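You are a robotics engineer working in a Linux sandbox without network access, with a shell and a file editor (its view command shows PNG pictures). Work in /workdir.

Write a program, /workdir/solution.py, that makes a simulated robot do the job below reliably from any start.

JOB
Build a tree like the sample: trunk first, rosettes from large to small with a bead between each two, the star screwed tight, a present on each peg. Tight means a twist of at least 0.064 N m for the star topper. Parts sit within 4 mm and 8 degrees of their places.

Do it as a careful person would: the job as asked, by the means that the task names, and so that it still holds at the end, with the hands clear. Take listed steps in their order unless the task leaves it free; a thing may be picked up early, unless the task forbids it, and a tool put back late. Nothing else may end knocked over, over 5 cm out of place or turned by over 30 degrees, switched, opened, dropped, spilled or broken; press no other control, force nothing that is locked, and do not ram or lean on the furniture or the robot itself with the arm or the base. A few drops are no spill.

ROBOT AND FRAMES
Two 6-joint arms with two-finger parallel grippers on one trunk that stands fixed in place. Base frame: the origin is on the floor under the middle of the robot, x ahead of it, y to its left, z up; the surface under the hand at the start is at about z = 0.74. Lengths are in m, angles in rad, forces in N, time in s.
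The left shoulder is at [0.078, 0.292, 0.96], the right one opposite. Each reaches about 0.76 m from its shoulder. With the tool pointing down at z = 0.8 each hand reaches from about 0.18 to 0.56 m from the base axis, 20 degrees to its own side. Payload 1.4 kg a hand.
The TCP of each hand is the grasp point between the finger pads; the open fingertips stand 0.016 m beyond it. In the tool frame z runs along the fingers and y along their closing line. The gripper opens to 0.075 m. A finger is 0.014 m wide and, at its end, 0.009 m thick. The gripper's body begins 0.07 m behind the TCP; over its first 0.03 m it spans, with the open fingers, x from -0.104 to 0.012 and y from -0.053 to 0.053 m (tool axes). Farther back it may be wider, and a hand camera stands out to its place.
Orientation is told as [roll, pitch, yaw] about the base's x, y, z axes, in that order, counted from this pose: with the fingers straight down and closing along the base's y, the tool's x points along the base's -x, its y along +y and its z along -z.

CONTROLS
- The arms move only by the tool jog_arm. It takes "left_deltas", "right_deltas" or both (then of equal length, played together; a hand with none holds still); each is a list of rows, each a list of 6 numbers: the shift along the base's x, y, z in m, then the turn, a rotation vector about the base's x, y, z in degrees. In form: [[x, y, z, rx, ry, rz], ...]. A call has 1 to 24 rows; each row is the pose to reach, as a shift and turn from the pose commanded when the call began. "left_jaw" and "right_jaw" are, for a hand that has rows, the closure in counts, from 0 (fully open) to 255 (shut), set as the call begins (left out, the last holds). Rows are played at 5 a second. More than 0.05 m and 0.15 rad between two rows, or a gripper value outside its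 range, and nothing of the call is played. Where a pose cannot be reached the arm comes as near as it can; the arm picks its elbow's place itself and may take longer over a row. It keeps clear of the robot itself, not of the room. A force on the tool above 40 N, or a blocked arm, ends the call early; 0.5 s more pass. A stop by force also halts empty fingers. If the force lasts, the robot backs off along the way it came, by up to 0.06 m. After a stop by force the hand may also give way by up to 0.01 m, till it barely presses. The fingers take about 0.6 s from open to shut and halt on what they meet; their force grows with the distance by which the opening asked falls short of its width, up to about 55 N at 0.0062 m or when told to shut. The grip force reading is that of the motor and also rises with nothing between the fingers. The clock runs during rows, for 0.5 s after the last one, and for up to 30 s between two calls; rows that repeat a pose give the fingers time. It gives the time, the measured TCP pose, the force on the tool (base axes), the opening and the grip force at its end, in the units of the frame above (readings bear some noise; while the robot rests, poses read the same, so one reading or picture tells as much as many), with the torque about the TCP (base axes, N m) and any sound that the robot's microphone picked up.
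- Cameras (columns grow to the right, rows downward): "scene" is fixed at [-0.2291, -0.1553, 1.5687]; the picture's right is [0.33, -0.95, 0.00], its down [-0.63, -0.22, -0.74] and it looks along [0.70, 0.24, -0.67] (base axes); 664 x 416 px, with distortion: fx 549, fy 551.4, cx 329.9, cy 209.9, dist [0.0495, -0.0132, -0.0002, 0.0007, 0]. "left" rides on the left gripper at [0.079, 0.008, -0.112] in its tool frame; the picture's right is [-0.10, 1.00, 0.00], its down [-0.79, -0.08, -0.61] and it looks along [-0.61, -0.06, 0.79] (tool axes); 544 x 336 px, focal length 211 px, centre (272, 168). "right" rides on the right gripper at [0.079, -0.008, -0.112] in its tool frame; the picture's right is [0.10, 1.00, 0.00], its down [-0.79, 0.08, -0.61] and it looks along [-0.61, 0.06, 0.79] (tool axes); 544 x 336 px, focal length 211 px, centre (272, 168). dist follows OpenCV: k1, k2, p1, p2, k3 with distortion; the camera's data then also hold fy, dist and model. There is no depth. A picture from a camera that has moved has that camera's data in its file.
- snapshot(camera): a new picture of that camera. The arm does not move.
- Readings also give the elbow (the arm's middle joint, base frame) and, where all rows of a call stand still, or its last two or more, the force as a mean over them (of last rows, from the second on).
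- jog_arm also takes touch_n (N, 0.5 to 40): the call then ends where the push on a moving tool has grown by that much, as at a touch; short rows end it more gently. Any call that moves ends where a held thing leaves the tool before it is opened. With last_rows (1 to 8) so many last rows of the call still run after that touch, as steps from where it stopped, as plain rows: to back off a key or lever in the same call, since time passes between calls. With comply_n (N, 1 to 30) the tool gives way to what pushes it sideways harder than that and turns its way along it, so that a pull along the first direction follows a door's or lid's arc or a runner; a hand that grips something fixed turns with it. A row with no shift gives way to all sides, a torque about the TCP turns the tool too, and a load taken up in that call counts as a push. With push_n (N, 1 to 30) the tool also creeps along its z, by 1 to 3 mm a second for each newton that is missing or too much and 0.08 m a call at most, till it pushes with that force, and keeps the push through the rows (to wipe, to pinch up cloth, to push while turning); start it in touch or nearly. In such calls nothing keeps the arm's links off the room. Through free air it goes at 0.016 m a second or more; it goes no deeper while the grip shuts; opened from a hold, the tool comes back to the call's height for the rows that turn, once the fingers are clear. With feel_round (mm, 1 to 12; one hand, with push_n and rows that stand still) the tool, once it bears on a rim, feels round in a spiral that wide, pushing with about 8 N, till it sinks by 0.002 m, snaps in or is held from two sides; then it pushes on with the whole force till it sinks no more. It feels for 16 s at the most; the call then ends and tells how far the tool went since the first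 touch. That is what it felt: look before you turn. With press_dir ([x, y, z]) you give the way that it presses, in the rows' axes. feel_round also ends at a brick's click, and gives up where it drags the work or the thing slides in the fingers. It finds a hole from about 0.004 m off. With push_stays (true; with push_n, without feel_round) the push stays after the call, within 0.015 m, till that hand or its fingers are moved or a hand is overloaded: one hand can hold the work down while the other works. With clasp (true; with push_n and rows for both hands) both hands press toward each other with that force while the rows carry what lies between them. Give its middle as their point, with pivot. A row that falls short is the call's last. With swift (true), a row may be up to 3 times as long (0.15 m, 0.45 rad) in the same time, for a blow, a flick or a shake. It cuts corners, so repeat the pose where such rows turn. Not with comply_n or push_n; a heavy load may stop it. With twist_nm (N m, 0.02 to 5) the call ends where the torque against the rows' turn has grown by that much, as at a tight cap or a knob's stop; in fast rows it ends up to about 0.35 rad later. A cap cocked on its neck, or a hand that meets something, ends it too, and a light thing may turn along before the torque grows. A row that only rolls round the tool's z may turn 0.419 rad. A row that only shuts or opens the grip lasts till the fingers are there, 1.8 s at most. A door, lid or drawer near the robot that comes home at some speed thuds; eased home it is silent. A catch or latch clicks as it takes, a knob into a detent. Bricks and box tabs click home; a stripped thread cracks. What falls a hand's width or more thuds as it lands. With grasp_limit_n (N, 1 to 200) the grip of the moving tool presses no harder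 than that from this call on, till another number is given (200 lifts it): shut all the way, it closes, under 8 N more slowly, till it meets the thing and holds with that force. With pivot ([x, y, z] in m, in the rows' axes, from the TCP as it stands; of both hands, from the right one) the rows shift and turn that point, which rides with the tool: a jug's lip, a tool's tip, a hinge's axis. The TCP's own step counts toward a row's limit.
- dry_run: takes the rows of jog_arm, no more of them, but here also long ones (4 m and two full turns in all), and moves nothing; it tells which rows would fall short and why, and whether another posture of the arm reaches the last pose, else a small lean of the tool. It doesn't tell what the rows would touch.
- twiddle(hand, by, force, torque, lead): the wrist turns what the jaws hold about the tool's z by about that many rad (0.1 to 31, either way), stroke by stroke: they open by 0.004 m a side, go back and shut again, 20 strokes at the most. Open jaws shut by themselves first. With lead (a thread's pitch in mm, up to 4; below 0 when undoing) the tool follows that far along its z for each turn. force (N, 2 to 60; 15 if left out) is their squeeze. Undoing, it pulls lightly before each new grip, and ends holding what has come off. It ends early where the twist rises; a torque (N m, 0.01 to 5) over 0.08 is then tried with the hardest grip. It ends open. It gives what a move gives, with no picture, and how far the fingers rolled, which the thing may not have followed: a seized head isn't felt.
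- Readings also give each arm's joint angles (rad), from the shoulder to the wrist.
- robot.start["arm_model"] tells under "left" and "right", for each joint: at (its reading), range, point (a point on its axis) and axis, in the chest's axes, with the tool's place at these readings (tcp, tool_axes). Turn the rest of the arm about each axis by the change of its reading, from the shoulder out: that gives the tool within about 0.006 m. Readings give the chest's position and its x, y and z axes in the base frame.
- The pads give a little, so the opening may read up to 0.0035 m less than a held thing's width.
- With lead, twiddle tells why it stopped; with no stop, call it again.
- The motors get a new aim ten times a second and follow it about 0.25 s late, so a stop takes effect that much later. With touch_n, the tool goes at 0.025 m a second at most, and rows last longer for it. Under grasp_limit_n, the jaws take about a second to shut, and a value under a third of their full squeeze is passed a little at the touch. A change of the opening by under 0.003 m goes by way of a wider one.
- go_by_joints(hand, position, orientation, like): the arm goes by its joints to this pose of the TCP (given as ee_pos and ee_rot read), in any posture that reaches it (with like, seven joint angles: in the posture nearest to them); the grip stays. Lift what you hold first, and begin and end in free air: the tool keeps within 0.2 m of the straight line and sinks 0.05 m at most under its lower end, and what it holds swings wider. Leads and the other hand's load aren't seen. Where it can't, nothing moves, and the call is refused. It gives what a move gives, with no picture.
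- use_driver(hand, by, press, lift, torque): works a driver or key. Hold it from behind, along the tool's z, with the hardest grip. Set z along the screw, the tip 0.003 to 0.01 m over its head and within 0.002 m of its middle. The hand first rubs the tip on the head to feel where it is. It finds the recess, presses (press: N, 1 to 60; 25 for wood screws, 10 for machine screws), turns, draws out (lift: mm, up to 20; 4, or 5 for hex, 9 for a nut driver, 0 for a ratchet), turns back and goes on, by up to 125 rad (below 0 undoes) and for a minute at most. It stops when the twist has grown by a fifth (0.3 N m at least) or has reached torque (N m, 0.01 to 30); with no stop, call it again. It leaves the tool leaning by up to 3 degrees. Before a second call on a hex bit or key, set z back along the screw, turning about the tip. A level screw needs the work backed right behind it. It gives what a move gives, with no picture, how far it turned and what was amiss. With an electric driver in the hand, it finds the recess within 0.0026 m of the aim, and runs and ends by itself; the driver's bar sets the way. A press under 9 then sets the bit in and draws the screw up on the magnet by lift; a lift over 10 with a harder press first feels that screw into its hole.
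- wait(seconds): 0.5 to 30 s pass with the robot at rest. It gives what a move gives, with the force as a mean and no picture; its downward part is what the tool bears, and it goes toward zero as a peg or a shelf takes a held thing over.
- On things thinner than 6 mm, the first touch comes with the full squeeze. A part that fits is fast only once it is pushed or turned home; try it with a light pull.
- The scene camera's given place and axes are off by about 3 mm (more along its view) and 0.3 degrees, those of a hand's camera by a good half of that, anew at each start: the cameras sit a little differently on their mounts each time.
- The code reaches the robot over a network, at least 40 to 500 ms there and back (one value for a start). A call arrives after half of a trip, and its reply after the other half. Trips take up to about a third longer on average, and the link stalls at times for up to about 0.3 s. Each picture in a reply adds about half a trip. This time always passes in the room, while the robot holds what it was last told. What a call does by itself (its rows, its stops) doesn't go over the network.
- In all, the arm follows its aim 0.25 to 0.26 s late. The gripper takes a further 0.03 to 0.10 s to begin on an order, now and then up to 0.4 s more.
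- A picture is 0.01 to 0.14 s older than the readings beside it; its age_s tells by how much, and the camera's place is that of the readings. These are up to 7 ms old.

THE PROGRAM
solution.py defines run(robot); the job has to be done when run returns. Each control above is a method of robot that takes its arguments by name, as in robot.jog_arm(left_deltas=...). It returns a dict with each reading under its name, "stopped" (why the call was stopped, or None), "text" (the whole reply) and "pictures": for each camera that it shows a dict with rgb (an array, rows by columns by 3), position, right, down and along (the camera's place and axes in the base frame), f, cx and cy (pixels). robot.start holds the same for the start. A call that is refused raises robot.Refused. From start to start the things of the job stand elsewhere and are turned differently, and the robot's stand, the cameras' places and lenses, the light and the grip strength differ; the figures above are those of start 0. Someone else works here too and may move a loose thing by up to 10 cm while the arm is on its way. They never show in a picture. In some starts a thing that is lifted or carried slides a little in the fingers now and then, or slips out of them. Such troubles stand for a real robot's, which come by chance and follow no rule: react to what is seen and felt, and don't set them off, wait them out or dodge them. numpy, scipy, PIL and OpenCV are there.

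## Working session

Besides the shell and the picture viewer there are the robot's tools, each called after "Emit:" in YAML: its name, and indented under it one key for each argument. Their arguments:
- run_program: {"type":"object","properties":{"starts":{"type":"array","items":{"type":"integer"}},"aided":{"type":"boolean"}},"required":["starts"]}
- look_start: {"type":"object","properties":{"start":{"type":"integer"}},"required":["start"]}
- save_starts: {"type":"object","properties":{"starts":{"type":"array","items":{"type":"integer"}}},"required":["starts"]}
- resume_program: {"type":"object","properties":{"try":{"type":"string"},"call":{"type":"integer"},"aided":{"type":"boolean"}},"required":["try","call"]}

Start 0 reads:
time: 0.0
left_ee_pos: [0.2801, 0.1809, 1.0261]
left_ee_rot: [0.0, 0.005, 0.0]
left_wrist_force: [-0.3, 0.5, -0.1]
left_wrist_torque: [0.02, 0.0, 0.02]
left_gripper_width: 0.0753
left_grip_force: 0.1
left_joint angles: [0.422, 0.084, 0.0, 1.555, 1.508, 1.567, 0.422]
left_elbow: [0.0984, 0.2801, 1.2217]
right_ee_pos: [0.2766, -0.4409, 1.0115]
right_ee_rot: [-0.012, -0.002, -0.002]
right_wrist_force: [0.3, 0.3, -0.1]
right_wrist_torque: [-0.02, -0.02, -0.02]
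right_gripper_width: 0.0751
right_grip_force: 0.1
right_joint angles: [-0.49, 0.091, 0.0, 1.604, 1.44, 1.581, -0.489]
right_elbow: [0.1001, -0.3234, 1.2249]
chest position: [0.0001, 0.0002, 0.9598]
chest axes: [[1.0, -0.0002, 0.0], [0.0002, 1.0, 0.0], [0.0, 0.0, 1.0]]
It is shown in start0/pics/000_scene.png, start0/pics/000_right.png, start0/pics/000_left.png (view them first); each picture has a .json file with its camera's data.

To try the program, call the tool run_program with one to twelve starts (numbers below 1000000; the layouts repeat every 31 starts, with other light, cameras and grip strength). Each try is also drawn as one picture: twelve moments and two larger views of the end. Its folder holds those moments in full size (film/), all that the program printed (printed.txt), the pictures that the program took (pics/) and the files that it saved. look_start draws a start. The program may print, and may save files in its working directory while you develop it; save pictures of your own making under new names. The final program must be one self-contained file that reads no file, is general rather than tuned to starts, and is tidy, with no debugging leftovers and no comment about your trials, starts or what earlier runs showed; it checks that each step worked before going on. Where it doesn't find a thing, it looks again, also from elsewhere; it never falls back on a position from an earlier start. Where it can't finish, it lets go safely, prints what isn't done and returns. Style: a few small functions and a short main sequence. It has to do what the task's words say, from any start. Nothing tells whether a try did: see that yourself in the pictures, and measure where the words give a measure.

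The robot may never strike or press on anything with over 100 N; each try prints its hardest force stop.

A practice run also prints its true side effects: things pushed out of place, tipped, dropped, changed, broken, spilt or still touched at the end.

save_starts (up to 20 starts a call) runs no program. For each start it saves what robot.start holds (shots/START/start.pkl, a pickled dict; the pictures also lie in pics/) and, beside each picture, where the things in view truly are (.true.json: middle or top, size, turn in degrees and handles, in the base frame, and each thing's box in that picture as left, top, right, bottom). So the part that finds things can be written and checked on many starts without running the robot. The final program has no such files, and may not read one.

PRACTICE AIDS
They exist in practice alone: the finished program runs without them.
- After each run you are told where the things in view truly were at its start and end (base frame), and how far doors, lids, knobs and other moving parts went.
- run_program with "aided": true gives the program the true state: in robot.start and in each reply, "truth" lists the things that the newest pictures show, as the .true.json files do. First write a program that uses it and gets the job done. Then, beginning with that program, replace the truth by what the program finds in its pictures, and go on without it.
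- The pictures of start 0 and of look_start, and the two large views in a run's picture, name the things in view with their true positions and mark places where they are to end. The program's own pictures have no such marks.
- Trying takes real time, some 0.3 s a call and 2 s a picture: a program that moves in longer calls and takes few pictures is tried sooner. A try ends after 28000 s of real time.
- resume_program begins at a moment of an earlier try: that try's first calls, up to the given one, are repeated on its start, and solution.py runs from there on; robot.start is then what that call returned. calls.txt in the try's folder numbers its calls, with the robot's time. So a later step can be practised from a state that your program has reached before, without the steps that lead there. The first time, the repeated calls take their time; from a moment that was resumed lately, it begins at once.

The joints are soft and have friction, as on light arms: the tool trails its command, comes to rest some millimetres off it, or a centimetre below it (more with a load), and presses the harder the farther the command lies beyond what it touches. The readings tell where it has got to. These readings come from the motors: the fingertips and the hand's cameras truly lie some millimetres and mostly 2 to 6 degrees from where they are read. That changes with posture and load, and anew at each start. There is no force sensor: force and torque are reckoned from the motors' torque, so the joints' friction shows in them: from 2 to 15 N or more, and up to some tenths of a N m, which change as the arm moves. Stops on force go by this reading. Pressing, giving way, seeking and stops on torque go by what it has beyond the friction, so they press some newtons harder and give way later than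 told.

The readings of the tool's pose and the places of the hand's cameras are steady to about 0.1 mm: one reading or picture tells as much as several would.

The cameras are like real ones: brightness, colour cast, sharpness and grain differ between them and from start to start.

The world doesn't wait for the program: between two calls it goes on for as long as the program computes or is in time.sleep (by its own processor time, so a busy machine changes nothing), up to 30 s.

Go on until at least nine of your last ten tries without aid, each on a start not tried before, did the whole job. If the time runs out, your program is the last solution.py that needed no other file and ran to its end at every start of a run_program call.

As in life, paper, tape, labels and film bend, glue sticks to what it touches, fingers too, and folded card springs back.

```bash
cd /workdir; ls -laR . | head -50; cat start0/pics/*.json; nproc; free -g; python3 -c "import cv2, scipy, numpy; print(cv2.__version__, scipy.__version__, numpy.__version__)"
```

```text
.:
total 16
drwxr-xr-x  4 agent agent 4096 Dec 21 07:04 .
drwxr-xr-x 22 root  root  4096 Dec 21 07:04 ..
drwxr-xr-x  2 agent agent 4096 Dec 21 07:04 pics
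drwxr-xr-x  3 agent agent 4096 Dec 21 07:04 start0

./pics:
total 8
drwxr-xr-x 2 agent agent 4096 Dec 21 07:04 .
drwxr-xr-x 4 agent agent 4096 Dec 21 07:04 ..

./start0:
total 12
drwxr-xr-x 3 agent agent 4096 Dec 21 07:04 .
drwxr-xr-x 4 agent agent 4096 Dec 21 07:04 ..
drwxr-xr-x 2 agent agent 4096 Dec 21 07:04 pics

./start0/pics:
total 884
drwxr-xr-x 2 agent agent   4096 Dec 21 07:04 .
drwxr-xr-x 3 agent agent   4096 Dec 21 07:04 ..
-rw-r--r-- 1 agent agent    197 Jan  1  1970 000_left.json
-rw-r--r-- 1 agent agent 252277 Jan  1  1970 000_left.png
-rw-r--r-- 1 agent agent    198 Jan  1  1970 000_right.json
-rw-r--r-- 1 agent agent 276799 Jan  1  1970 000_right.png
-rw-r--r-- 1 agent agent    279 Jan  1  1970 000_scene.json
-rw-r--r-- 1 agent agent 352116 Jan  1  1970 000_scene.png
{"position": [0.202, 0.1887, 1.1382], "right": [0.0974, 0.9953, -0.0012], "down": [0.7906, -0.0766, 0.6075], "along": [0.6046, -0.06, -0.7943], "f": 211.0, "cx": 272.0, "cy": 168.0, "age_s": 0.047}{"position": [0.1979, -0.4473, 1.1237], "right": [-0.097, 0.9953, -0.0116], "down": [0.7866, 0.0838, 0.6117], "along": [0.6098, 0.0502, -0.791], "f": 211.0, "cx": 272.0, "cy": 168.0, "age_s": 0.053}{"position": [-0.2291, -0.1553, 1.5687], "right": [0.3257, -0.9455, 0.0], "down": [-0.6312, -0.2175, -0.7445], "along": [0.7039, 0.2425, -0.6676], "f": 549.0, "cx": 329.9, "cy": 209.9, "fy": 551.4, "dist": [0.0495, -0.0132, -0.0002, 0.0007, 0], "model": "radial", "age_s": 0.035}2
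               total        used        free      shared  buff/cache   available
Mem:               3           0           3           0           0           3
Swap:              0           0           0
4.12.0 1.16.1 2.3.5
```

View /workdir/start0/pics/000_scene.png

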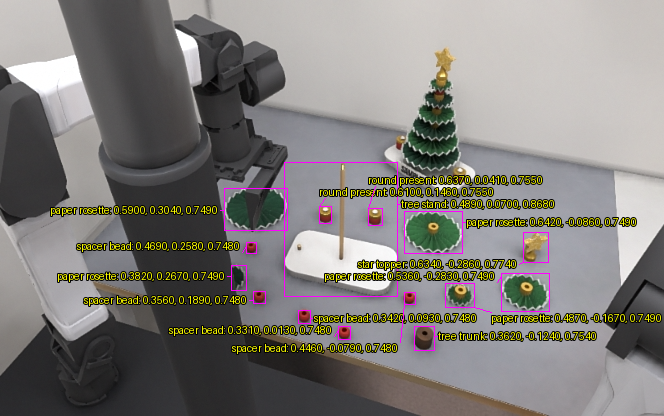

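View /workdir/start0/pics/000_left.png

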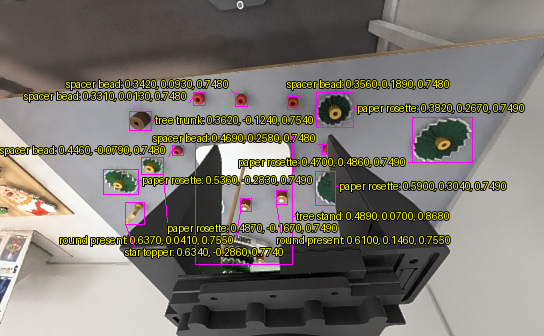

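View /workdir/start0/pics/000_right.png

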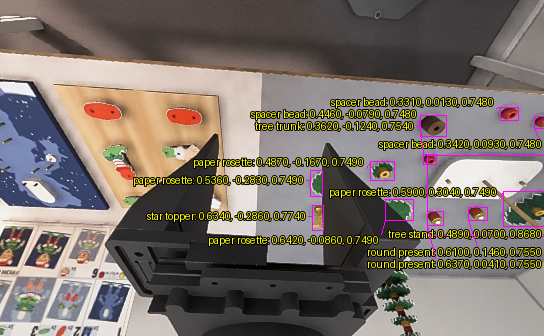

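Emit:
save_starts:
  starts: [0,1,2,3,4,5,6,7,8,9,10,11,12,13,14,15,16,17,18,19]

```text
shots/0: start.pkl, pics/000_scene.true.json, pics/000_right.true.json, pics/000_left.true.json
shots/1: start.pkl, pics/000_scene.true.json, pics/000_right.true.json, pics/000_left.true.json
shots/2: start.pkl, pics/000_scene.true.json, pics/000_right.true.json, pics/000_left.true.json
shots/3: start.pkl, pics/000_scene.true.json, pics/000_right.true.json, pics/000_left.true.json
shots/4: start.pkl, pics/000_scene.true.json, pics/000_right.true.json, pics/000_left.true.json
shots/5: start.pkl, pics/000_scene.true.json, pics/000_right.true.json, pics/000_left.true.json
shots/6: start.pkl, pics/000_scene.true.json, pics/000_right.true.json, pics/000_left.true.json
shots/7: start.pkl, pics/000_scene.true.json, pics/000_right.true.json, pics/000_left.true.json
shots/8: start.pkl, pics/000_scene.true.json, pics/000_right.true.json, pics/000_left.true.json
shots/9: start.pkl, pics/000_scene.true.json, pics/000_right.true.json, pics/000_left.true.json
shots/10: start.pkl, pics/000_scene.true.json, pics/000_right.true.json, pics/000_left.true.json
shots/11: start.pkl, pics/000_scene.true.json, pics/000_right.true.json, pics/000_left.true.json
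shots/12: start.pkl, pics/000_scene.true.json, pics/000_right.true.json, pics/000_left.true.json
shots/13: start.pkl, pics/000_scene.true.json, pics/000_right.true.json, pics/000_left.true.json
shots/14: start.pkl, pics/000_scene.true.json, pics/000_right.true.json, pics/000_left.true.json
shots/15: start.pkl, pics/000_scene.true.json, pics/000_right.true.json, pics/000_left.true.json
shots/16: start.pkl, pics/000_scene.true.json, pics/000_right.true.json, pics/000_left.true.json
shots/17: start.pkl, pics/000_scene.true.json, pics/000_right.true.json, pics/000_left.true.json
shots/18: start.pkl, pics/000_scene.true.json, pics/000_right.true.json, pics/000_left.true.json
shots/19: start.pkl, pics/000_scene.true.json, pics/000_right.true.json, pics/000_left.true.json
```

```bash
cd /workdir; ls -R shots/0; cat shots/0/pics/000_scene.true.json; echo; python3 -c "
import pickle
d=pickle.load(open('shots/0/start.pkl','rb'))
for k,v in d.items():
    if k=='pictures':
        for c,p in v.items(): print(c,{a:(b if a!='rgb' else b.shape) for a,b in p.items()})
    else: print(k,v)
"
```

```text
shots/0:
pics
start.pkl

shots/0/pics:
000_left.json
000_left.png
000_left.true.json
000_right.json
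000_right.png
000_right.true.json
000_scene.json
000_scene.png
000_scene.true.json
{"time_s": 0.0, "things": [{"name": "tree stand", "centre": [0.489, 0.07, 0.868], "size": [0.215, 0.12, 0.256], "yaw": -88.0, "tilt": 0, "foot_top_z": [0.74, 0.995], "box": [284, 162, 397, 296]}, {"name": "tree trunk", "centre": [0.362, -0.124, 0.754], "size": [0.03, 0.03, 0.028], "yaw": -62.0, "tilt": 0, "foot_top_z": [0.74, 0.768], "box": [414, 326, 434, 350]}, {"name": "paper rosette", "centre": [0.59, 0.304, 0.749], "size": [0.14, 0.14, 0.019], "yaw": -72.0, "tilt": 0, "foot_top_z": [0.74, 0.759], "box": [224, 188, 287, 230]}, {"name": "spacer bead", "centre": [0.469, 0.258, 0.748], "size": [0.022, 0.022, 0.016], "yaw": -96.0, "tilt": 0, "foot_top_z": [0.74, 0.756], "box": [246, 242, 256, 253]}, {"name": "paper rosette", "centre": [0.642, -0.086, 0.749], "size": [0.122, 0.122, 0.019], "yaw": -96.0, "tilt": 0, "foot_top_z": [0.74, 0.759], "box": [404, 211, 462, 253]}, {"name": "spacer bead", "centre": [0.356, 0.189, 0.748], "size": [0.022, 0.022, 0.016], "yaw": 107.0, "tilt": 0, "foot_top_z": [0.74, 0.756], "box": [253, 291, 265, 303]}, {"name": "paper rosette", "centre": [0.47, 0.486, 0.749], "size": [0.104, 0.104, 0.019], "yaw": -123.0, "tilt": 0, "foot_top_z": [0.74, 0.759]}, {"name": "spacer bead", "centre": [0.342, 0.093, 0.748], "size": [0.022, 0.022, 0.016], "yaw": -99.0, "tilt": 0, "foot_top_z": [0.74, 0.756], "box": [298, 310, 310, 323]}, {"name": "paper rosette", "centre": [0.536, -0.283, 0.749], "size": [0.086, 0.086, 0.019], "yaw": 65.0, "tilt": 0, "foot_top_z": [0.74, 0.759], "box": [501, 273, 549, 311]}, {"name": "spacer bead", "centre": [0.446, -0.079, 0.748], "size": [0.022, 0.022, 0.016], "yaw": -61.0, "tilt": 0, "foot_top_z": [0.74, 0.756], "box": [404, 292, 415, 304]},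 {"name": "paper rosette", "centre": [0.382, 0.267, 0.749], "size": [0.068, 0.068, 0.019], "yaw": -103.0, "tilt": 0, "foot_top_z": [0.74, 0.759], "box": [231, 265, 246, 290]}, {"name": "spacer bead", "centre": [0.331, 0.013, 0.748], "size": [0.022, 0.022, 0.016], "yaw": -93.0, "tilt": 0, "foot_top_z": [0.74, 0.756], "box": [338, 326, 350, 339]}, {"name": "paper rosette", "centre": [0.487, -0.167, 0.749], "size": [0.052, 0.052, 0.019], "yaw": -94.0, "tilt": 0, "foot_top_z": [0.74, 0.759], "box": [445, 283, 474, 307]}, {"name": "round present", "centre": [0.61, 0.146, 0.755], "size": [0.028, 0.028, 0.03], "yaw": -51.0, "tilt": 0, "foot_top_z": [0.74, 0.77], "box": [319, 206, 331, 223]}, {"name": "round present", "centre": [0.637, 0.041, 0.755], "size": [0.028, 0.028, 0.03], "yaw": 43.0, "tilt": 0, "foot_top_z": [0.74, 0.77], "box": [368, 208, 382, 225]}, {"name": "star topper", "centre": [0.634, -0.286, 0.774], "size": [0.049, 0.024, 0.069], "yaw": 124.0, "tilt": 0, "foot_top_z": [0.74, 0.809], "box": [523, 232, 548, 262]}]}
stopped None
text time: 0.0
left_ee_pos: [0.2801, 0.1809, 1.0261]
left_ee_rot: [0.0, 0.005, 0.0]
left_wrist_force: [-0.3, 0.5, -0.1]
left_wrist_torque: [0.02, 0.0, 0.02]
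left_gripper_width: 0.0753
left_grip_force: 0.1
left_joint angles: [0.422, 0.084, 0.0, 1.555, 1.508, 1.567, 0.422]
left_elbow: [0.0984, 0.2801, 1.2217]
right_ee_pos: [0.2766, -0.4409, 1.0115]
right_ee_rot: [-0.012, -0.002, -0.002]
right_wrist_force: [0.3, 0.3, -0.1]
right_wrist_torque: [-0.02, -0.02, -0.02]
right_gripper_width: 0.0751
right_grip_force: 0.1
right_joint angles: [-0.49, 0.091, 0.0, 1.604, 1.44, 1.581, -0.489]
right_elbow: [0.1001, -0.3234, 1.2249]
chest position: [0.0001, 0.0002, 0.9598]
chest axes: [[1.0, -0.0002, 0.0], [0.0002, 1.0, 0.0], [0.0, 0.0, 1.0]]
time 0.0
left_ee_pos [0.2801, 0.1809, 1.0261]
left_ee_rot [0.0, 0.005, 0.0]
left_wrist_force [-0.3, 0.5, -0.1]
left_wrist_torque [0.02, 0.0, 0.02]
left_gripper_width 0.0753
left_grip_force 0.1
left_joint angles [0.422, 0.084, 0.0, 1.555, 1.508, 1.567, 0.422]
left_elbow [0.0984, 0.2801, 1.2217]
right_ee_pos [0.2766, -0.4409, 1.0115]
right_ee_rot [-0.012, -0.002, -0.002]
right_wrist_force [0.3, 0.3, -0.1]
right_wrist_torque [-0.02, -0.02, -0.02]
right_gripper_width 0.0751
right_grip_force 0.1
right_joint angles [-0.49, 0.091, 0.0, 1.604, 1.44, 1.581, -0.489]
right_elbow [0.1001, -0.3234, 1.2249]
chest position [0.0001, 0.0002, 0.9598]
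chest axes [[1.0, -0.0002, 0.0], [0.0002, 1.0, 0.0], [0.0, 0.0, 1.0]]
scene {'position': array([-0.2291, -0.1553,  1.5687]), 'right': array([ 0.3257, -0.9455,  0.    ]), 'down': array([-0.6312, -0.2175, -0.7445]), 'along': array([ 0.7039,  0.2425, -0.6676]), 'f': 549.0, 'cx': 329.9, 'cy': 209.9, 'fy': 551.4, 'dist': array([ 0.0495, -0.0132, -0.0002,  0.0007,  0.    ]), 'model': 'radial', 'age_s': 0.035, 'rgb': (416, 664, 3)}
right {'position': array([ 0.1979, -0.4473,  1.1237]), 'right': array([-0.097 ,  0.9953, -0.0116]), 'down': array([0.7866, 0.0838, 0.6117]), 'along': array([ 0.6098,  0.0502, -0.791 ]), 'f': 211.0, 'cx': 272.0, 'cy': 168.0, 'age_s': 0.053, 'rgb': (336, 544, 3)}
left {'position': array([0.202 , 0.1887, 1.1382]), 'right': array([ 0.0974,  0.9953, -0.0012]), 'down': array([ 0.7906, -0.0766,  0.6075]), 'along': array([ 0.6046, -0.06  , -0.7943]), 'f': 211.0, 'cx': 272.0, 'cy': 168.0, 'age_s': 0.047, 'rgb': (336, 544, 3)}
arm_model {'left': {'at': [0.42202, 0.0843, 0.0, 1.55509, 1.50727, 1.56783, 0.42167], 'range': [[-2.58309, 3.01942], [-1.53589, 2.05949], [0.0, 0.0], [0.03491, 3.05433], [-1.53589, 1.53589], [0.03491, 3.10669], [-2.05949, 2.05949]], 'point': [[0.06, 0.3, -0.0409], [0.0782, 0.2918, 0.0], [0.0782, 0.2918, 0.0], [0.0985, 0.2827, 0.2631], [0.3252, 0.1809, 0.3061], [0.3609, 0.1649, 0.2319], [0.3247, 0.181, 0.1968]], 'axis': [[0.0, 0.0, -1.0], [0.4096, 0.9123, 0.0], [0.0, 0.0, 0.0], [0.4096, 0.9123, 0.0], [0.4096, 0.9123, 0.0], [0.9123, -0.4096, -0.005], [0.0058, 0.0007, 1.0]], 'slides': [False, False, False, False, False, False, False], 'tcp': [0.2799, 0.181, 0.0661], 'tool_axes': [[-1.0, 0.0003, 0.0058], [0.0003, 1.0, -0.0007], [-0.0058, -0.0007, -1.0]]}, 'right': {'at': [-0.48991, 0.09163, 0.0, 1.60413, 1.43937, 1.58092, -0.48904], 'range':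 [[-2.58309, 3.01942], [-1.53589, 2.05949], [0.0, 0.0], [0.03491, 3.05433], [-1.53589, 1.53589], [0.03491, 3.10669], [-2.05949, 2.05949]], 'point': [[0.06, -0.3, -0.0409], [0.0777, -0.3094, 0.0], [0.0777, -0.3094, 0.0], [0.099, -0.3207, 0.2629], [0.3201, -0.4386, 0.2919], [0.3553, -0.4575, 0.2182], [0.3205, -0.4393, 0.1826]], 'axis': [[0.0, 0.0, 1.0], [0.4705, 0.8824, 0.0], [0.0, 0.0, 0.0], [0.4705, 0.8824, 0.0], [0.4705, 0.8824, 0.0], [-0.8824, 0.4705, -0.0065], [0.0009, -0.012, -0.9999]], 'slides': [False, False, False, False, False, False, False], 'tcp': [0.2766, -0.4408, 0.0516], 'tool_axes': [[-1.0, 0.0008, -0.001], [0.0008, 0.9999, -0.012], [0.0009, -0.012, -0.9999]]}}
```

Emit:
save_starts:
  starts: [20,21,22,23,24,25,26,27,28,29,30]

```text
shots/20: start.pkl, pics/000_scene.true.json, pics/000_right.true.json, pics/000_left.true.json
shots/21: start.pkl, pics/000_scene.true.json, pics/000_right.true.json, pics/000_left.true.json
shots/22: start.pkl, pics/000_scene.true.json, pics/000_right.true.json, pics/000_left.true.json
shots/23: start.pkl, pics/000_scene.true.json, pics/000_right.true.json, pics/000_left.true.json
shots/24: start.pkl, pics/000_scene.true.json, pics/000_right.true.json, pics/000_left.true.json
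shots/25: start.pkl, pics/000_scene.true.json, pics/000_right.true.json, pics/000_left.true.json
shots/26: start.pkl, pics/000_scene.true.json, pics/000_right.true.json, pics/000_left.true.json
shots/27: start.pkl, pics/000_scene.true.json, pics/000_right.true.json, pics/000_left.true.json
shots/28: start.pkl, pics/000_scene.true.json, pics/000_right.true.json, pics/000_left.true.json
shots/29: start.pkl, pics/000_scene.true.json, pics/000_right.true.json, pics/000_left.true.json
shots/30: start.pkl, pics/000_scene.true.json, pics/000_right.true.json, pics/000_left.true.json
```

```bash
cd /workdir; mkdir -p dev; cat > dev/mont.py <<'E'
import pickle,cv2,numpy as np,sys
ims=[]
for s in range(int(sys.argv[1]),int(sys.argv[2])):
    d=pickle.load(open(f'shots/{s}/start.pkl','rb'))
    im=d['pictures']['scene']['rgb'][:,:,::-1].copy()
    cv2.putText(im,str(s),(5,20),0,0.7,(0,0,255),2)
    ims.append(im)
while len(ims)%3: ims.append(np.zeros_like(ims[0]))
cv2.imwrite('dev/m.png',np.vstack([np.hstack(ims[i:i+3]) for i in range(0,len(ims),3)]))
E
python3 dev/mont.py 0 9; python3 -c "
import pickle,cv2
d=pickle.load(open('shots/0/start.pkl','rb'))
im=d['pictures']['scene']['rgb'][:,:,::-1]
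cv2.imwrite('dev/a.png',cv2.resize(im[30:370,210:570],None,fx=4,fy=4,interpolation=cv2.INTER_CUBIC))
"
```

```text
(no output)
```

View /workdir/dev/m.png

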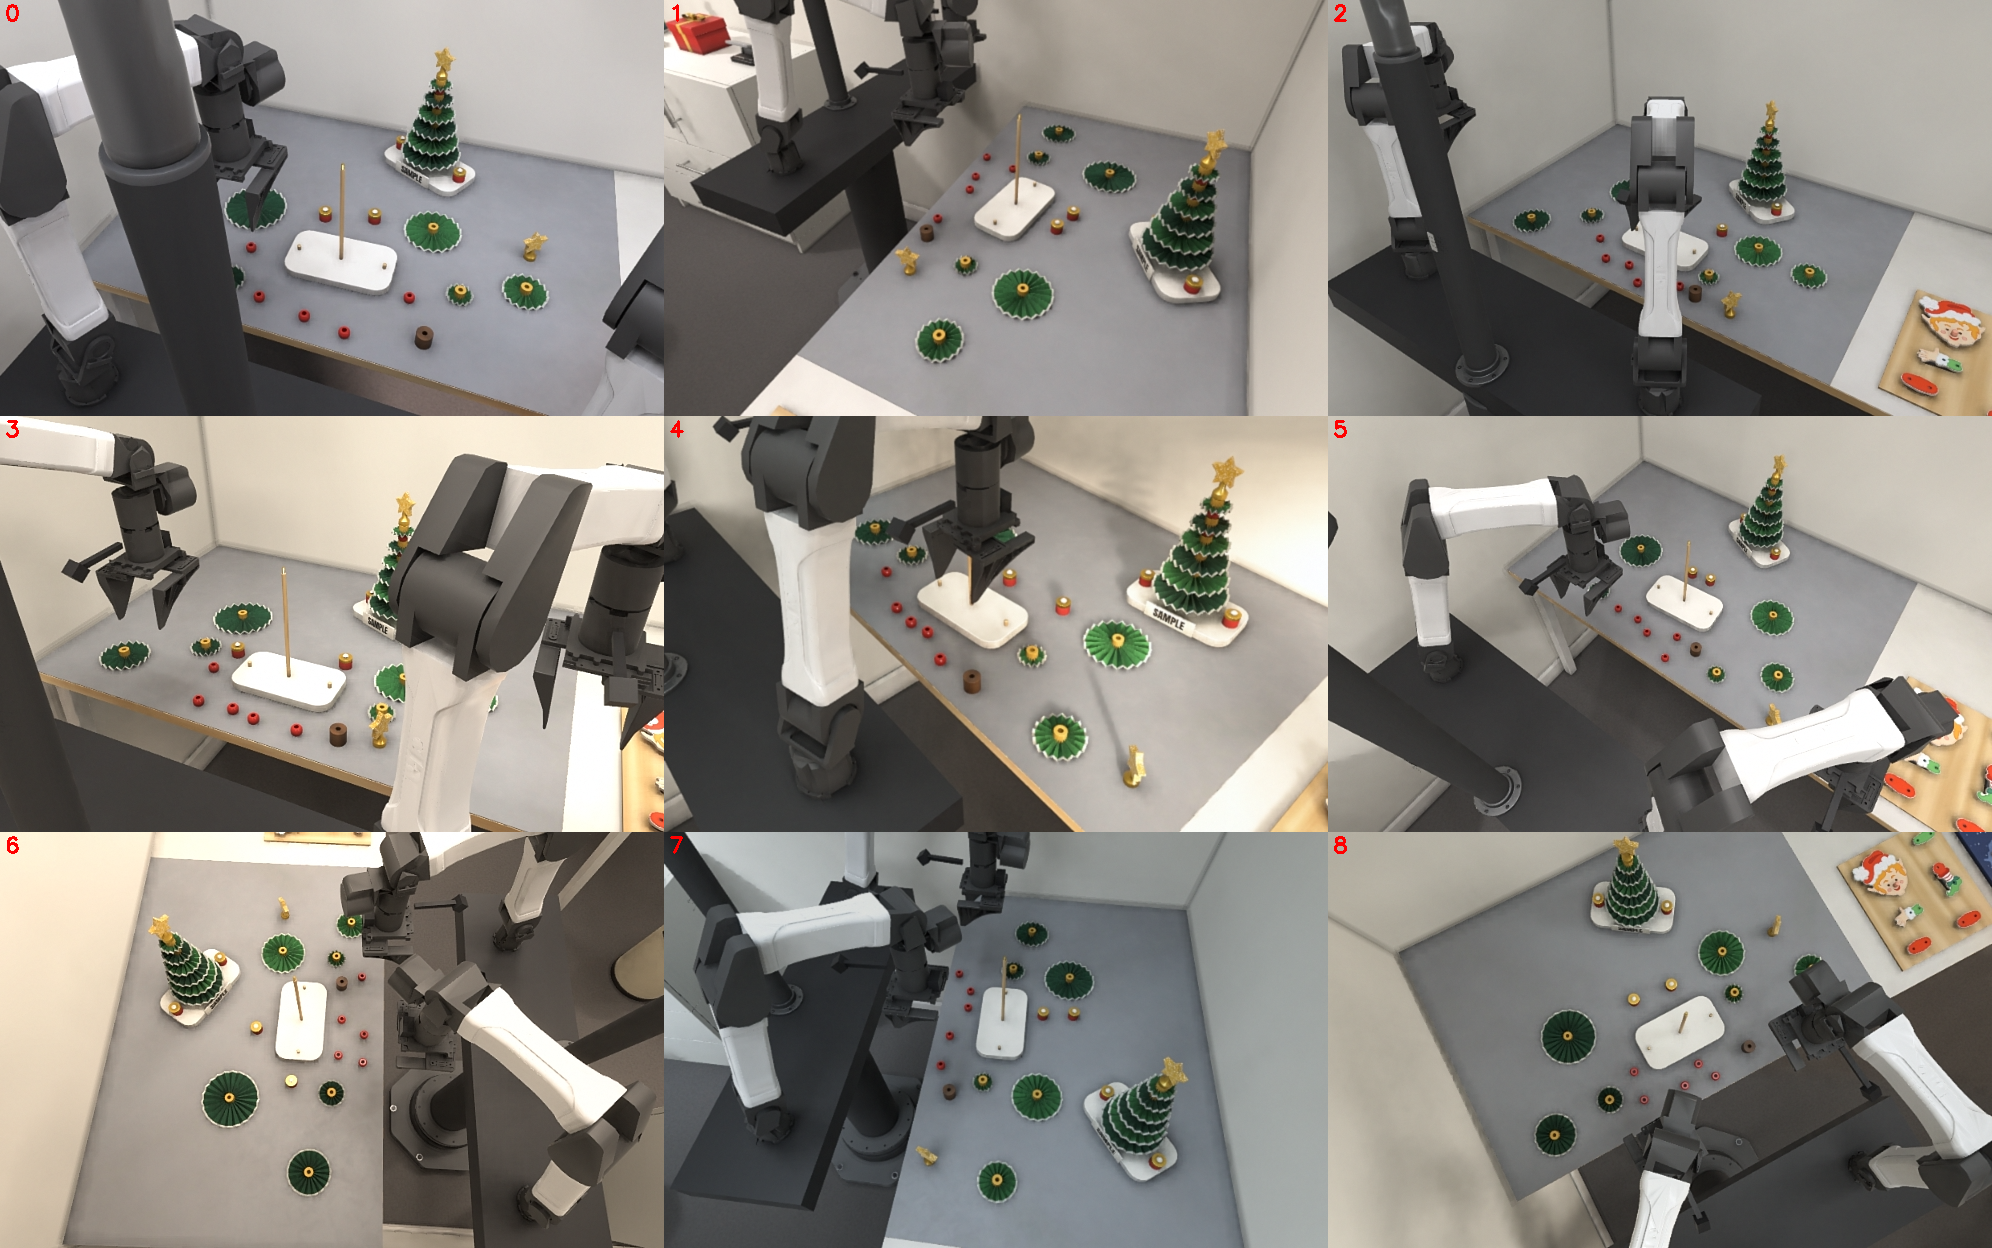

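View /workdir/dev/a.png

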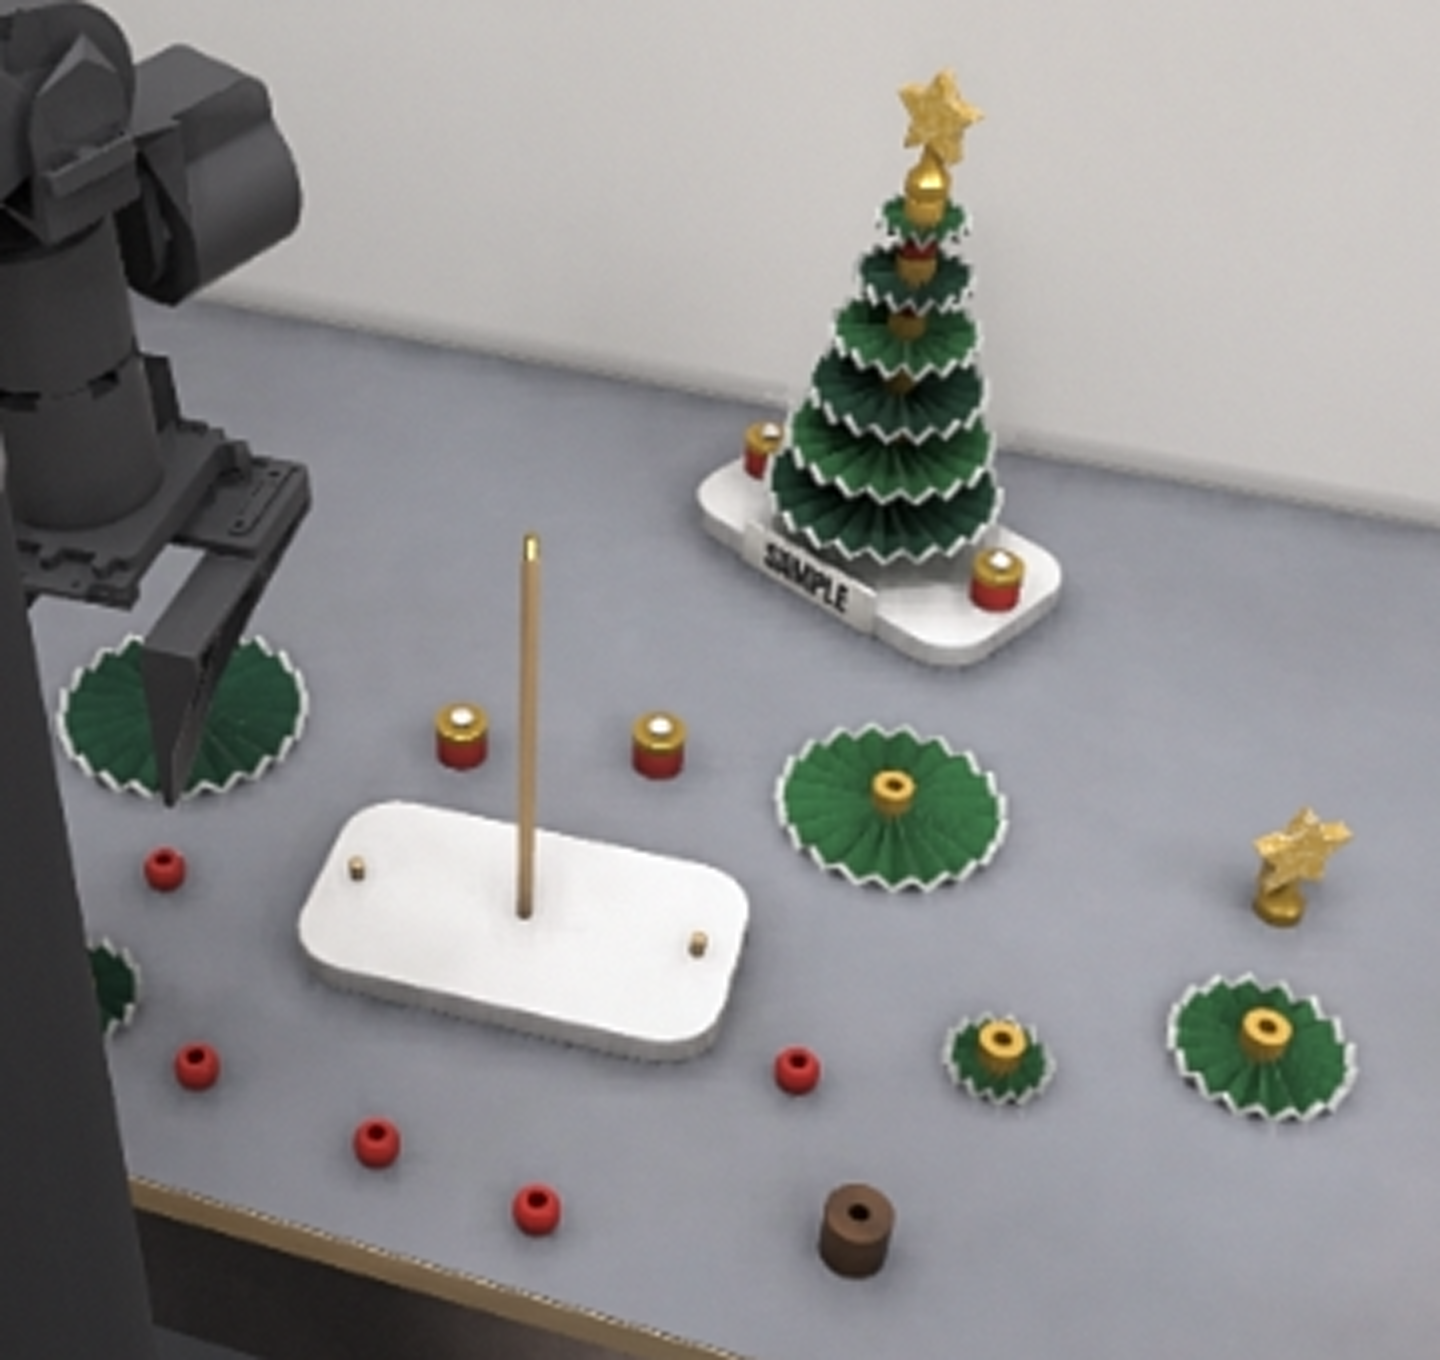

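```bash
cd /workdir; cat > dev/lay.py <<'E'
import json,pickle,numpy as np,cv2
img=np.full((1300,1500,3),255,np.uint8)
def P(x,y): return (int(750-y*1200),int(1200-x*1300))
for s in range(31):
    t=json.load(open(f'shots/{s}/pics/000_scene.true.json'))['things']
    d=pickle.load(open(f'shots/{s}/start.pkl','rb'))
    from collections import Counter
    print(s,len(t),[ (round(x['size'][0]*1000)) for x in t], t[0]['centre'],t[0]['yaw'],t[0]['size'],t[0]['foot_top_z'],np.round(d['pictures']['scene']['position'],2), round(d['pictures']['scene']['f']), d['pictures']['scene']['rgb'].shape,d['pictures']['left']['f'])
    for x in t:
        col={'tree stand':(0,0,0),'tree trunk':(0,70,120),'paper rosette':(0,160,0),'spacer bead':(0,0,255),'round present':(255,0,255),'star topper':(0,200,255)}[x['name']]
        cv2.circle(img,P(*x['centre'][:2]),5,col,-1)
        if x['name']=='paper rosette': cv2.putText(img,str(round(x['size'][0]*1000)),P(*x['centre'][:2]),0,0.4,col)
for x in np.arange(0,0.9,0.1):
    cv2.line(img,P(x,-.6),P(x,.6),(200,200,200)); cv2.putText(img,'%.1f'%x,P(x,.6),0,.5,(0,0,0))
for y in np.arange(-.6,0.61,0.1):
    cv2.line(img,P(0,y),P(.9,y),(200,200,200)); cv2.putText(img,'%.1f'%y,P(0,y),0,.5,(0,0,0))
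cv2.imwrite('dev/a.png',img)
E
python3 dev/lay.py
```

```text
0 16 [215, 30, 140, 22, 122, 22, 104, 22, 86, 22, 68, 22, 52, 28, 28, 49] [0.489, 0.07, 0.868] -88.0 [0.215, 0.12, 0.256] [0.74, 0.995] [-0.23 -0.16  1.57] 549 (416, 664, 3) 211.0
1 16 [215, 30, 140, 22, 122, 22, 104, 22, 86, 22, 68, 22, 52, 28, 28, 49] [0.537, -0.09, 0.868] -100.0 [0.215, 0.12, 0.256] [0.74, 0.995] [ 0.83 -0.82  1.4 ] 420 (416, 664, 3) 211.0
2 15 [215, 30, 140, 22, 122, 22, 104, 22, 86, 22, 68, 22, 52, 28, 49] [0.527, -0.008, 0.868] 90.0 [0.215, 0.12, 0.256] [0.74, 0.995] [-0.41 -0.61  1.63] 549 (416, 664, 3) 211.0
3 16 [215, 30, 140, 22, 122, 22, 104, 22, 86, 22, 68, 22, 52, 28, 28, 49] [0.512, 0.064, 0.868] -89.0 [0.215, 0.12, 0.256] [0.74, 0.995] [-0.25 -0.36  1.41] 549 (416, 664, 3) 211.0
4 16 [215, 30, 140, 22, 122, 22, 104, 22, 86, 22, 68, 22, 52, 28, 28, 49] [0.465, -0.079, 0.868] -83.0 [0.215, 0.12, 0.256] [0.74, 0.995] [-0.03 -0.72  1.44] 546 (416, 664, 3) 211.0
5 16 [215, 30, 140, 22, 122, 22, 104, 22, 86, 22, 68, 22, 52, 28, 28, 49] [0.612, 0.012, 0.868] -86.0 [0.215, 0.12, 0.256] [0.74, 0.995] [ 0.   -0.35  1.68] 397 (416, 664, 3) 211.0
6 16 [215, 30, 140, 22, 122, 22, 104, 22, 86, 22, 68, 22, 52, 28, 28, 49] [0.56, -0.106, 0.868] -91.0 [0.215, 0.12, 0.256] [0.74, 0.995] [0.47 0.28 1.74] 406 (416, 664, 3) 211.0
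7 16 [215, 30, 140, 22, 122, 22, 104, 22, 86, 22, 68, 22, 52, 28, 28, 49] [0.468, 0.079, 0.868] -89.0 [0.215, 0.12, 0.256] [0.74, 0.995] [ 0.52 -0.53  1.65] 411 (416, 664, 3) 211.0
8 16 [215, 30, 140, 22, 122, 22, 104, 22, 86, 22, 68, 22, 52, 28, 28, 49] [0.519, -0.103, 0.868] -90.0 [0.215, 0.12, 0.256] [0.74, 0.995] [0.4  0.04 1.86] 440 (416, 664, 3) 211.0
9 16 [215, 30, 140, 22, 122, 22, 104, 22, 86, 22, 68, 22, 52, 28, 28, 49] [0.535, 0.015, 0.868] -90.0 [0.215, 0.12, 0.256] [0.74, 0.995] [ 0.22 -0.49  1.72] 525 (416, 664, 3) 211.0
10 16 [215, 30, 140, 22, 122, 22, 104, 22, 86, 22, 68, 22, 52, 28, 28, 49] [0.41, -0.07, 0.868] -91.0 [0.215, 0.12, 0.256] [0.74, 0.995] [ 0.14 -0.78  1.55] 549 (416, 664, 3) 211.0
11 16 [215, 30, 140, 22, 122, 22, 104, 22, 86, 22, 68, 22, 52, 28, 28, 49] [0.505, -0.12, 0.868] -89.0 [0.215, 0.12, 0.256] [0.74, 0.995] [ 0.06 -0.76  1.39] 549 (416, 664, 3) 211.0
12 16 [215, 30, 140, 22, 122, 22, 104, 22, 86, 22, 68, 22, 52, 28, 28, 49] [0.47, 0.075, 0.868] -84.0 [0.215, 0.12, 0.256] [0.74, 0.995] [ 0.44 -0.75  1.4 ] 442 (416, 664, 3) 211.0
13 16 [215, 30, 140, 22, 122, 22, 104, 22, 86, 22, 68, 22, 52, 28, 28, 49] [0.537, -0.113, 0.868] -92.0 [0.215, 0.12, 0.256] [0.74, 0.995] [ 0.3  -0.8   1.37] 482 (416, 664, 3) 211.0
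14 16 [215, 30, 140, 22, 122, 22, 104, 22, 86, 22, 68, 22, 52, 28, 28, 49] [0.545, -0.047, 0.868] -92.0 [0.215, 0.12, 0.256] [0.74, 0.995] [0.4  0.08 1.82] 385 (416, 664, 3) 211.0
15 16 [215, 30, 140, 22, 122, 22, 104, 22, 86, 22, 68, 22, 52, 28, 28, 49] [0.47, -0.049, 0.868] -79.0 [0.215, 0.12, 0.256] [0.74, 0.995] [-0.34 -0.2   1.36] 520 (416, 664, 3) 211.0
16 16 [215, 30, 140, 22, 122, 22, 104, 22, 86, 22, 68, 22, 52, 28, 28, 49] [0.447, 0.019, 0.868] -85.0 [0.215, 0.12, 0.256] [0.74, 0.995] [ 0.23 -0.99  1.69] 549 (416, 664, 3) 211.0
17 16 [215, 30, 140, 22, 122, 22, 104, 22, 86, 22, 68, 22, 52, 28, 28, 49] [0.471, -0.073, 0.868] -96.0 [0.215, 0.12, 0.256] [0.74, 0.995] [0.59 0.25 1.79] 472 (416, 664, 3) 211.0
18 16 [215, 30, 140, 22, 122, 22, 104, 22, 86, 22, 68, 22, 52, 28, 28, 49] [0.562, -0.091, 0.868] -94.0 [0.215, 0.12, 0.256] [0.74, 0.995] [ 0.01 -0.76  1.38] 549 (416, 664, 3) 211.0
19 16 [215, 30, 140, 22, 122, 22, 104, 22, 86, 22, 68, 22, 52, 28, 28, 49] [0.541, -0.076, 0.868] 78.0 [0.215, 0.12, 0.256] [0.74, 0.995] [ 0.32 -0.24  1.84] 549 (416, 664, 3) 211.0
20 16 [215, 30, 140, 22, 122, 22, 104, 22, 86, 22, 68, 22, 52, 28, 28, 49] [0.476, 0.053, 0.868] -83.0 [0.215, 0.12, 0.256] [0.74, 0.995] [ 0.42 -0.63  1.6 ] 481 (416, 664, 3) 211.0
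21 16 [215, 30, 140, 22, 122, 22, 104, 22, 86, 22, 68, 22, 52, 28, 28, 49] [0.541, -0.077, 0.868] -86.0 [0.215, 0.12, 0.256] [0.74, 0.995] [ 0.27 -0.73  1.59] 457 (416, 664, 3) 211.0
22 16 [215, 30, 140, 22, 122, 22, 104, 22, 86, 22, 68, 22, 52, 28, 28, 49] [0.511, -0.059, 0.868] -91.0 [0.215, 0.12, 0.256] [0.74, 0.995] [ 0.34 -0.89  1.19] 549 (416, 664, 3) 211.0
23 16 [215, 30, 140, 22, 122, 22, 104, 22, 86, 22, 68, 22, 52, 28, 28, 49] [0.515, -0.105, 0.868] -93.0 [0.215, 0.12, 0.256] [0.74, 0.995] [ 0.05 -0.77  1.41] 549 (416, 664, 3) 211.0
24 16 [215, 30, 140, 22, 122, 22, 104, 22, 86, 22, 68, 22, 52, 28, 28, 49] [0.52, -0.092, 0.868] -79.0 [0.215, 0.12, 0.256] [0.74, 0.995] [ 0.22 -0.31  1.82] 548 (416, 664, 3) 211.0
25 16 [215, 30, 140, 22, 122, 22, 104, 22, 86, 22, 68, 22, 52, 28, 28, 49] [0.532, -0.035, 0.868] -76.0 [0.215, 0.12, 0.256] [0.74, 0.995] [ 0.49 -0.79  1.38] 474 (416, 664, 3) 211.0
26 16 [215, 30, 140, 22, 122, 22, 104, 22, 86, 22, 68, 22, 52, 28, 28, 49] [0.439, -0.051, 0.868] -94.0 [0.215, 0.12, 0.256] [0.74, 0.995] [0.03 0.07 2.16] 549 (416, 664, 3) 211.0
27 16 [215, 30, 140, 22, 122, 22, 104, 22, 86, 22, 68, 22, 52, 28, 28, 49] [0.464, -0.092, 0.868] -90.0 [0.215, 0.12, 0.256] [0.74, 0.995] [ 0.16 -1.08  1.59] 549 (416, 664, 3) 211.0
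28 16 [215, 30, 140, 22, 122, 22, 104, 22, 86, 22, 68, 22, 52, 28, 28, 49] [0.514, -0.074, 0.868] -87.0 [0.215, 0.12, 0.256] [0.74, 0.995] [ 0.13 -0.75  1.5 ] 537 (416, 664, 3) 211.0
29 16 [215, 30, 140, 22, 122, 22, 104, 22, 86, 22, 68, 22, 52, 28, 28, 49] [0.52, -0.118, 0.868] -91.0 [0.215, 0.12, 0.256] [0.74, 0.995] [-0.09 -0.64  1.43] 549 (416, 664, 3) 211.0
30 16 [215, 30, 140, 22, 122, 22, 104, 22, 86, 22, 68, 22, 52, 28, 28, 49] [0.506, 0.028, 0.868] 86.0 [0.215, 0.12, 0.256] [0.74, 0.995] [ 0.16 -0.53  1.6 ] 470 (416, 664, 3) 211.0
```

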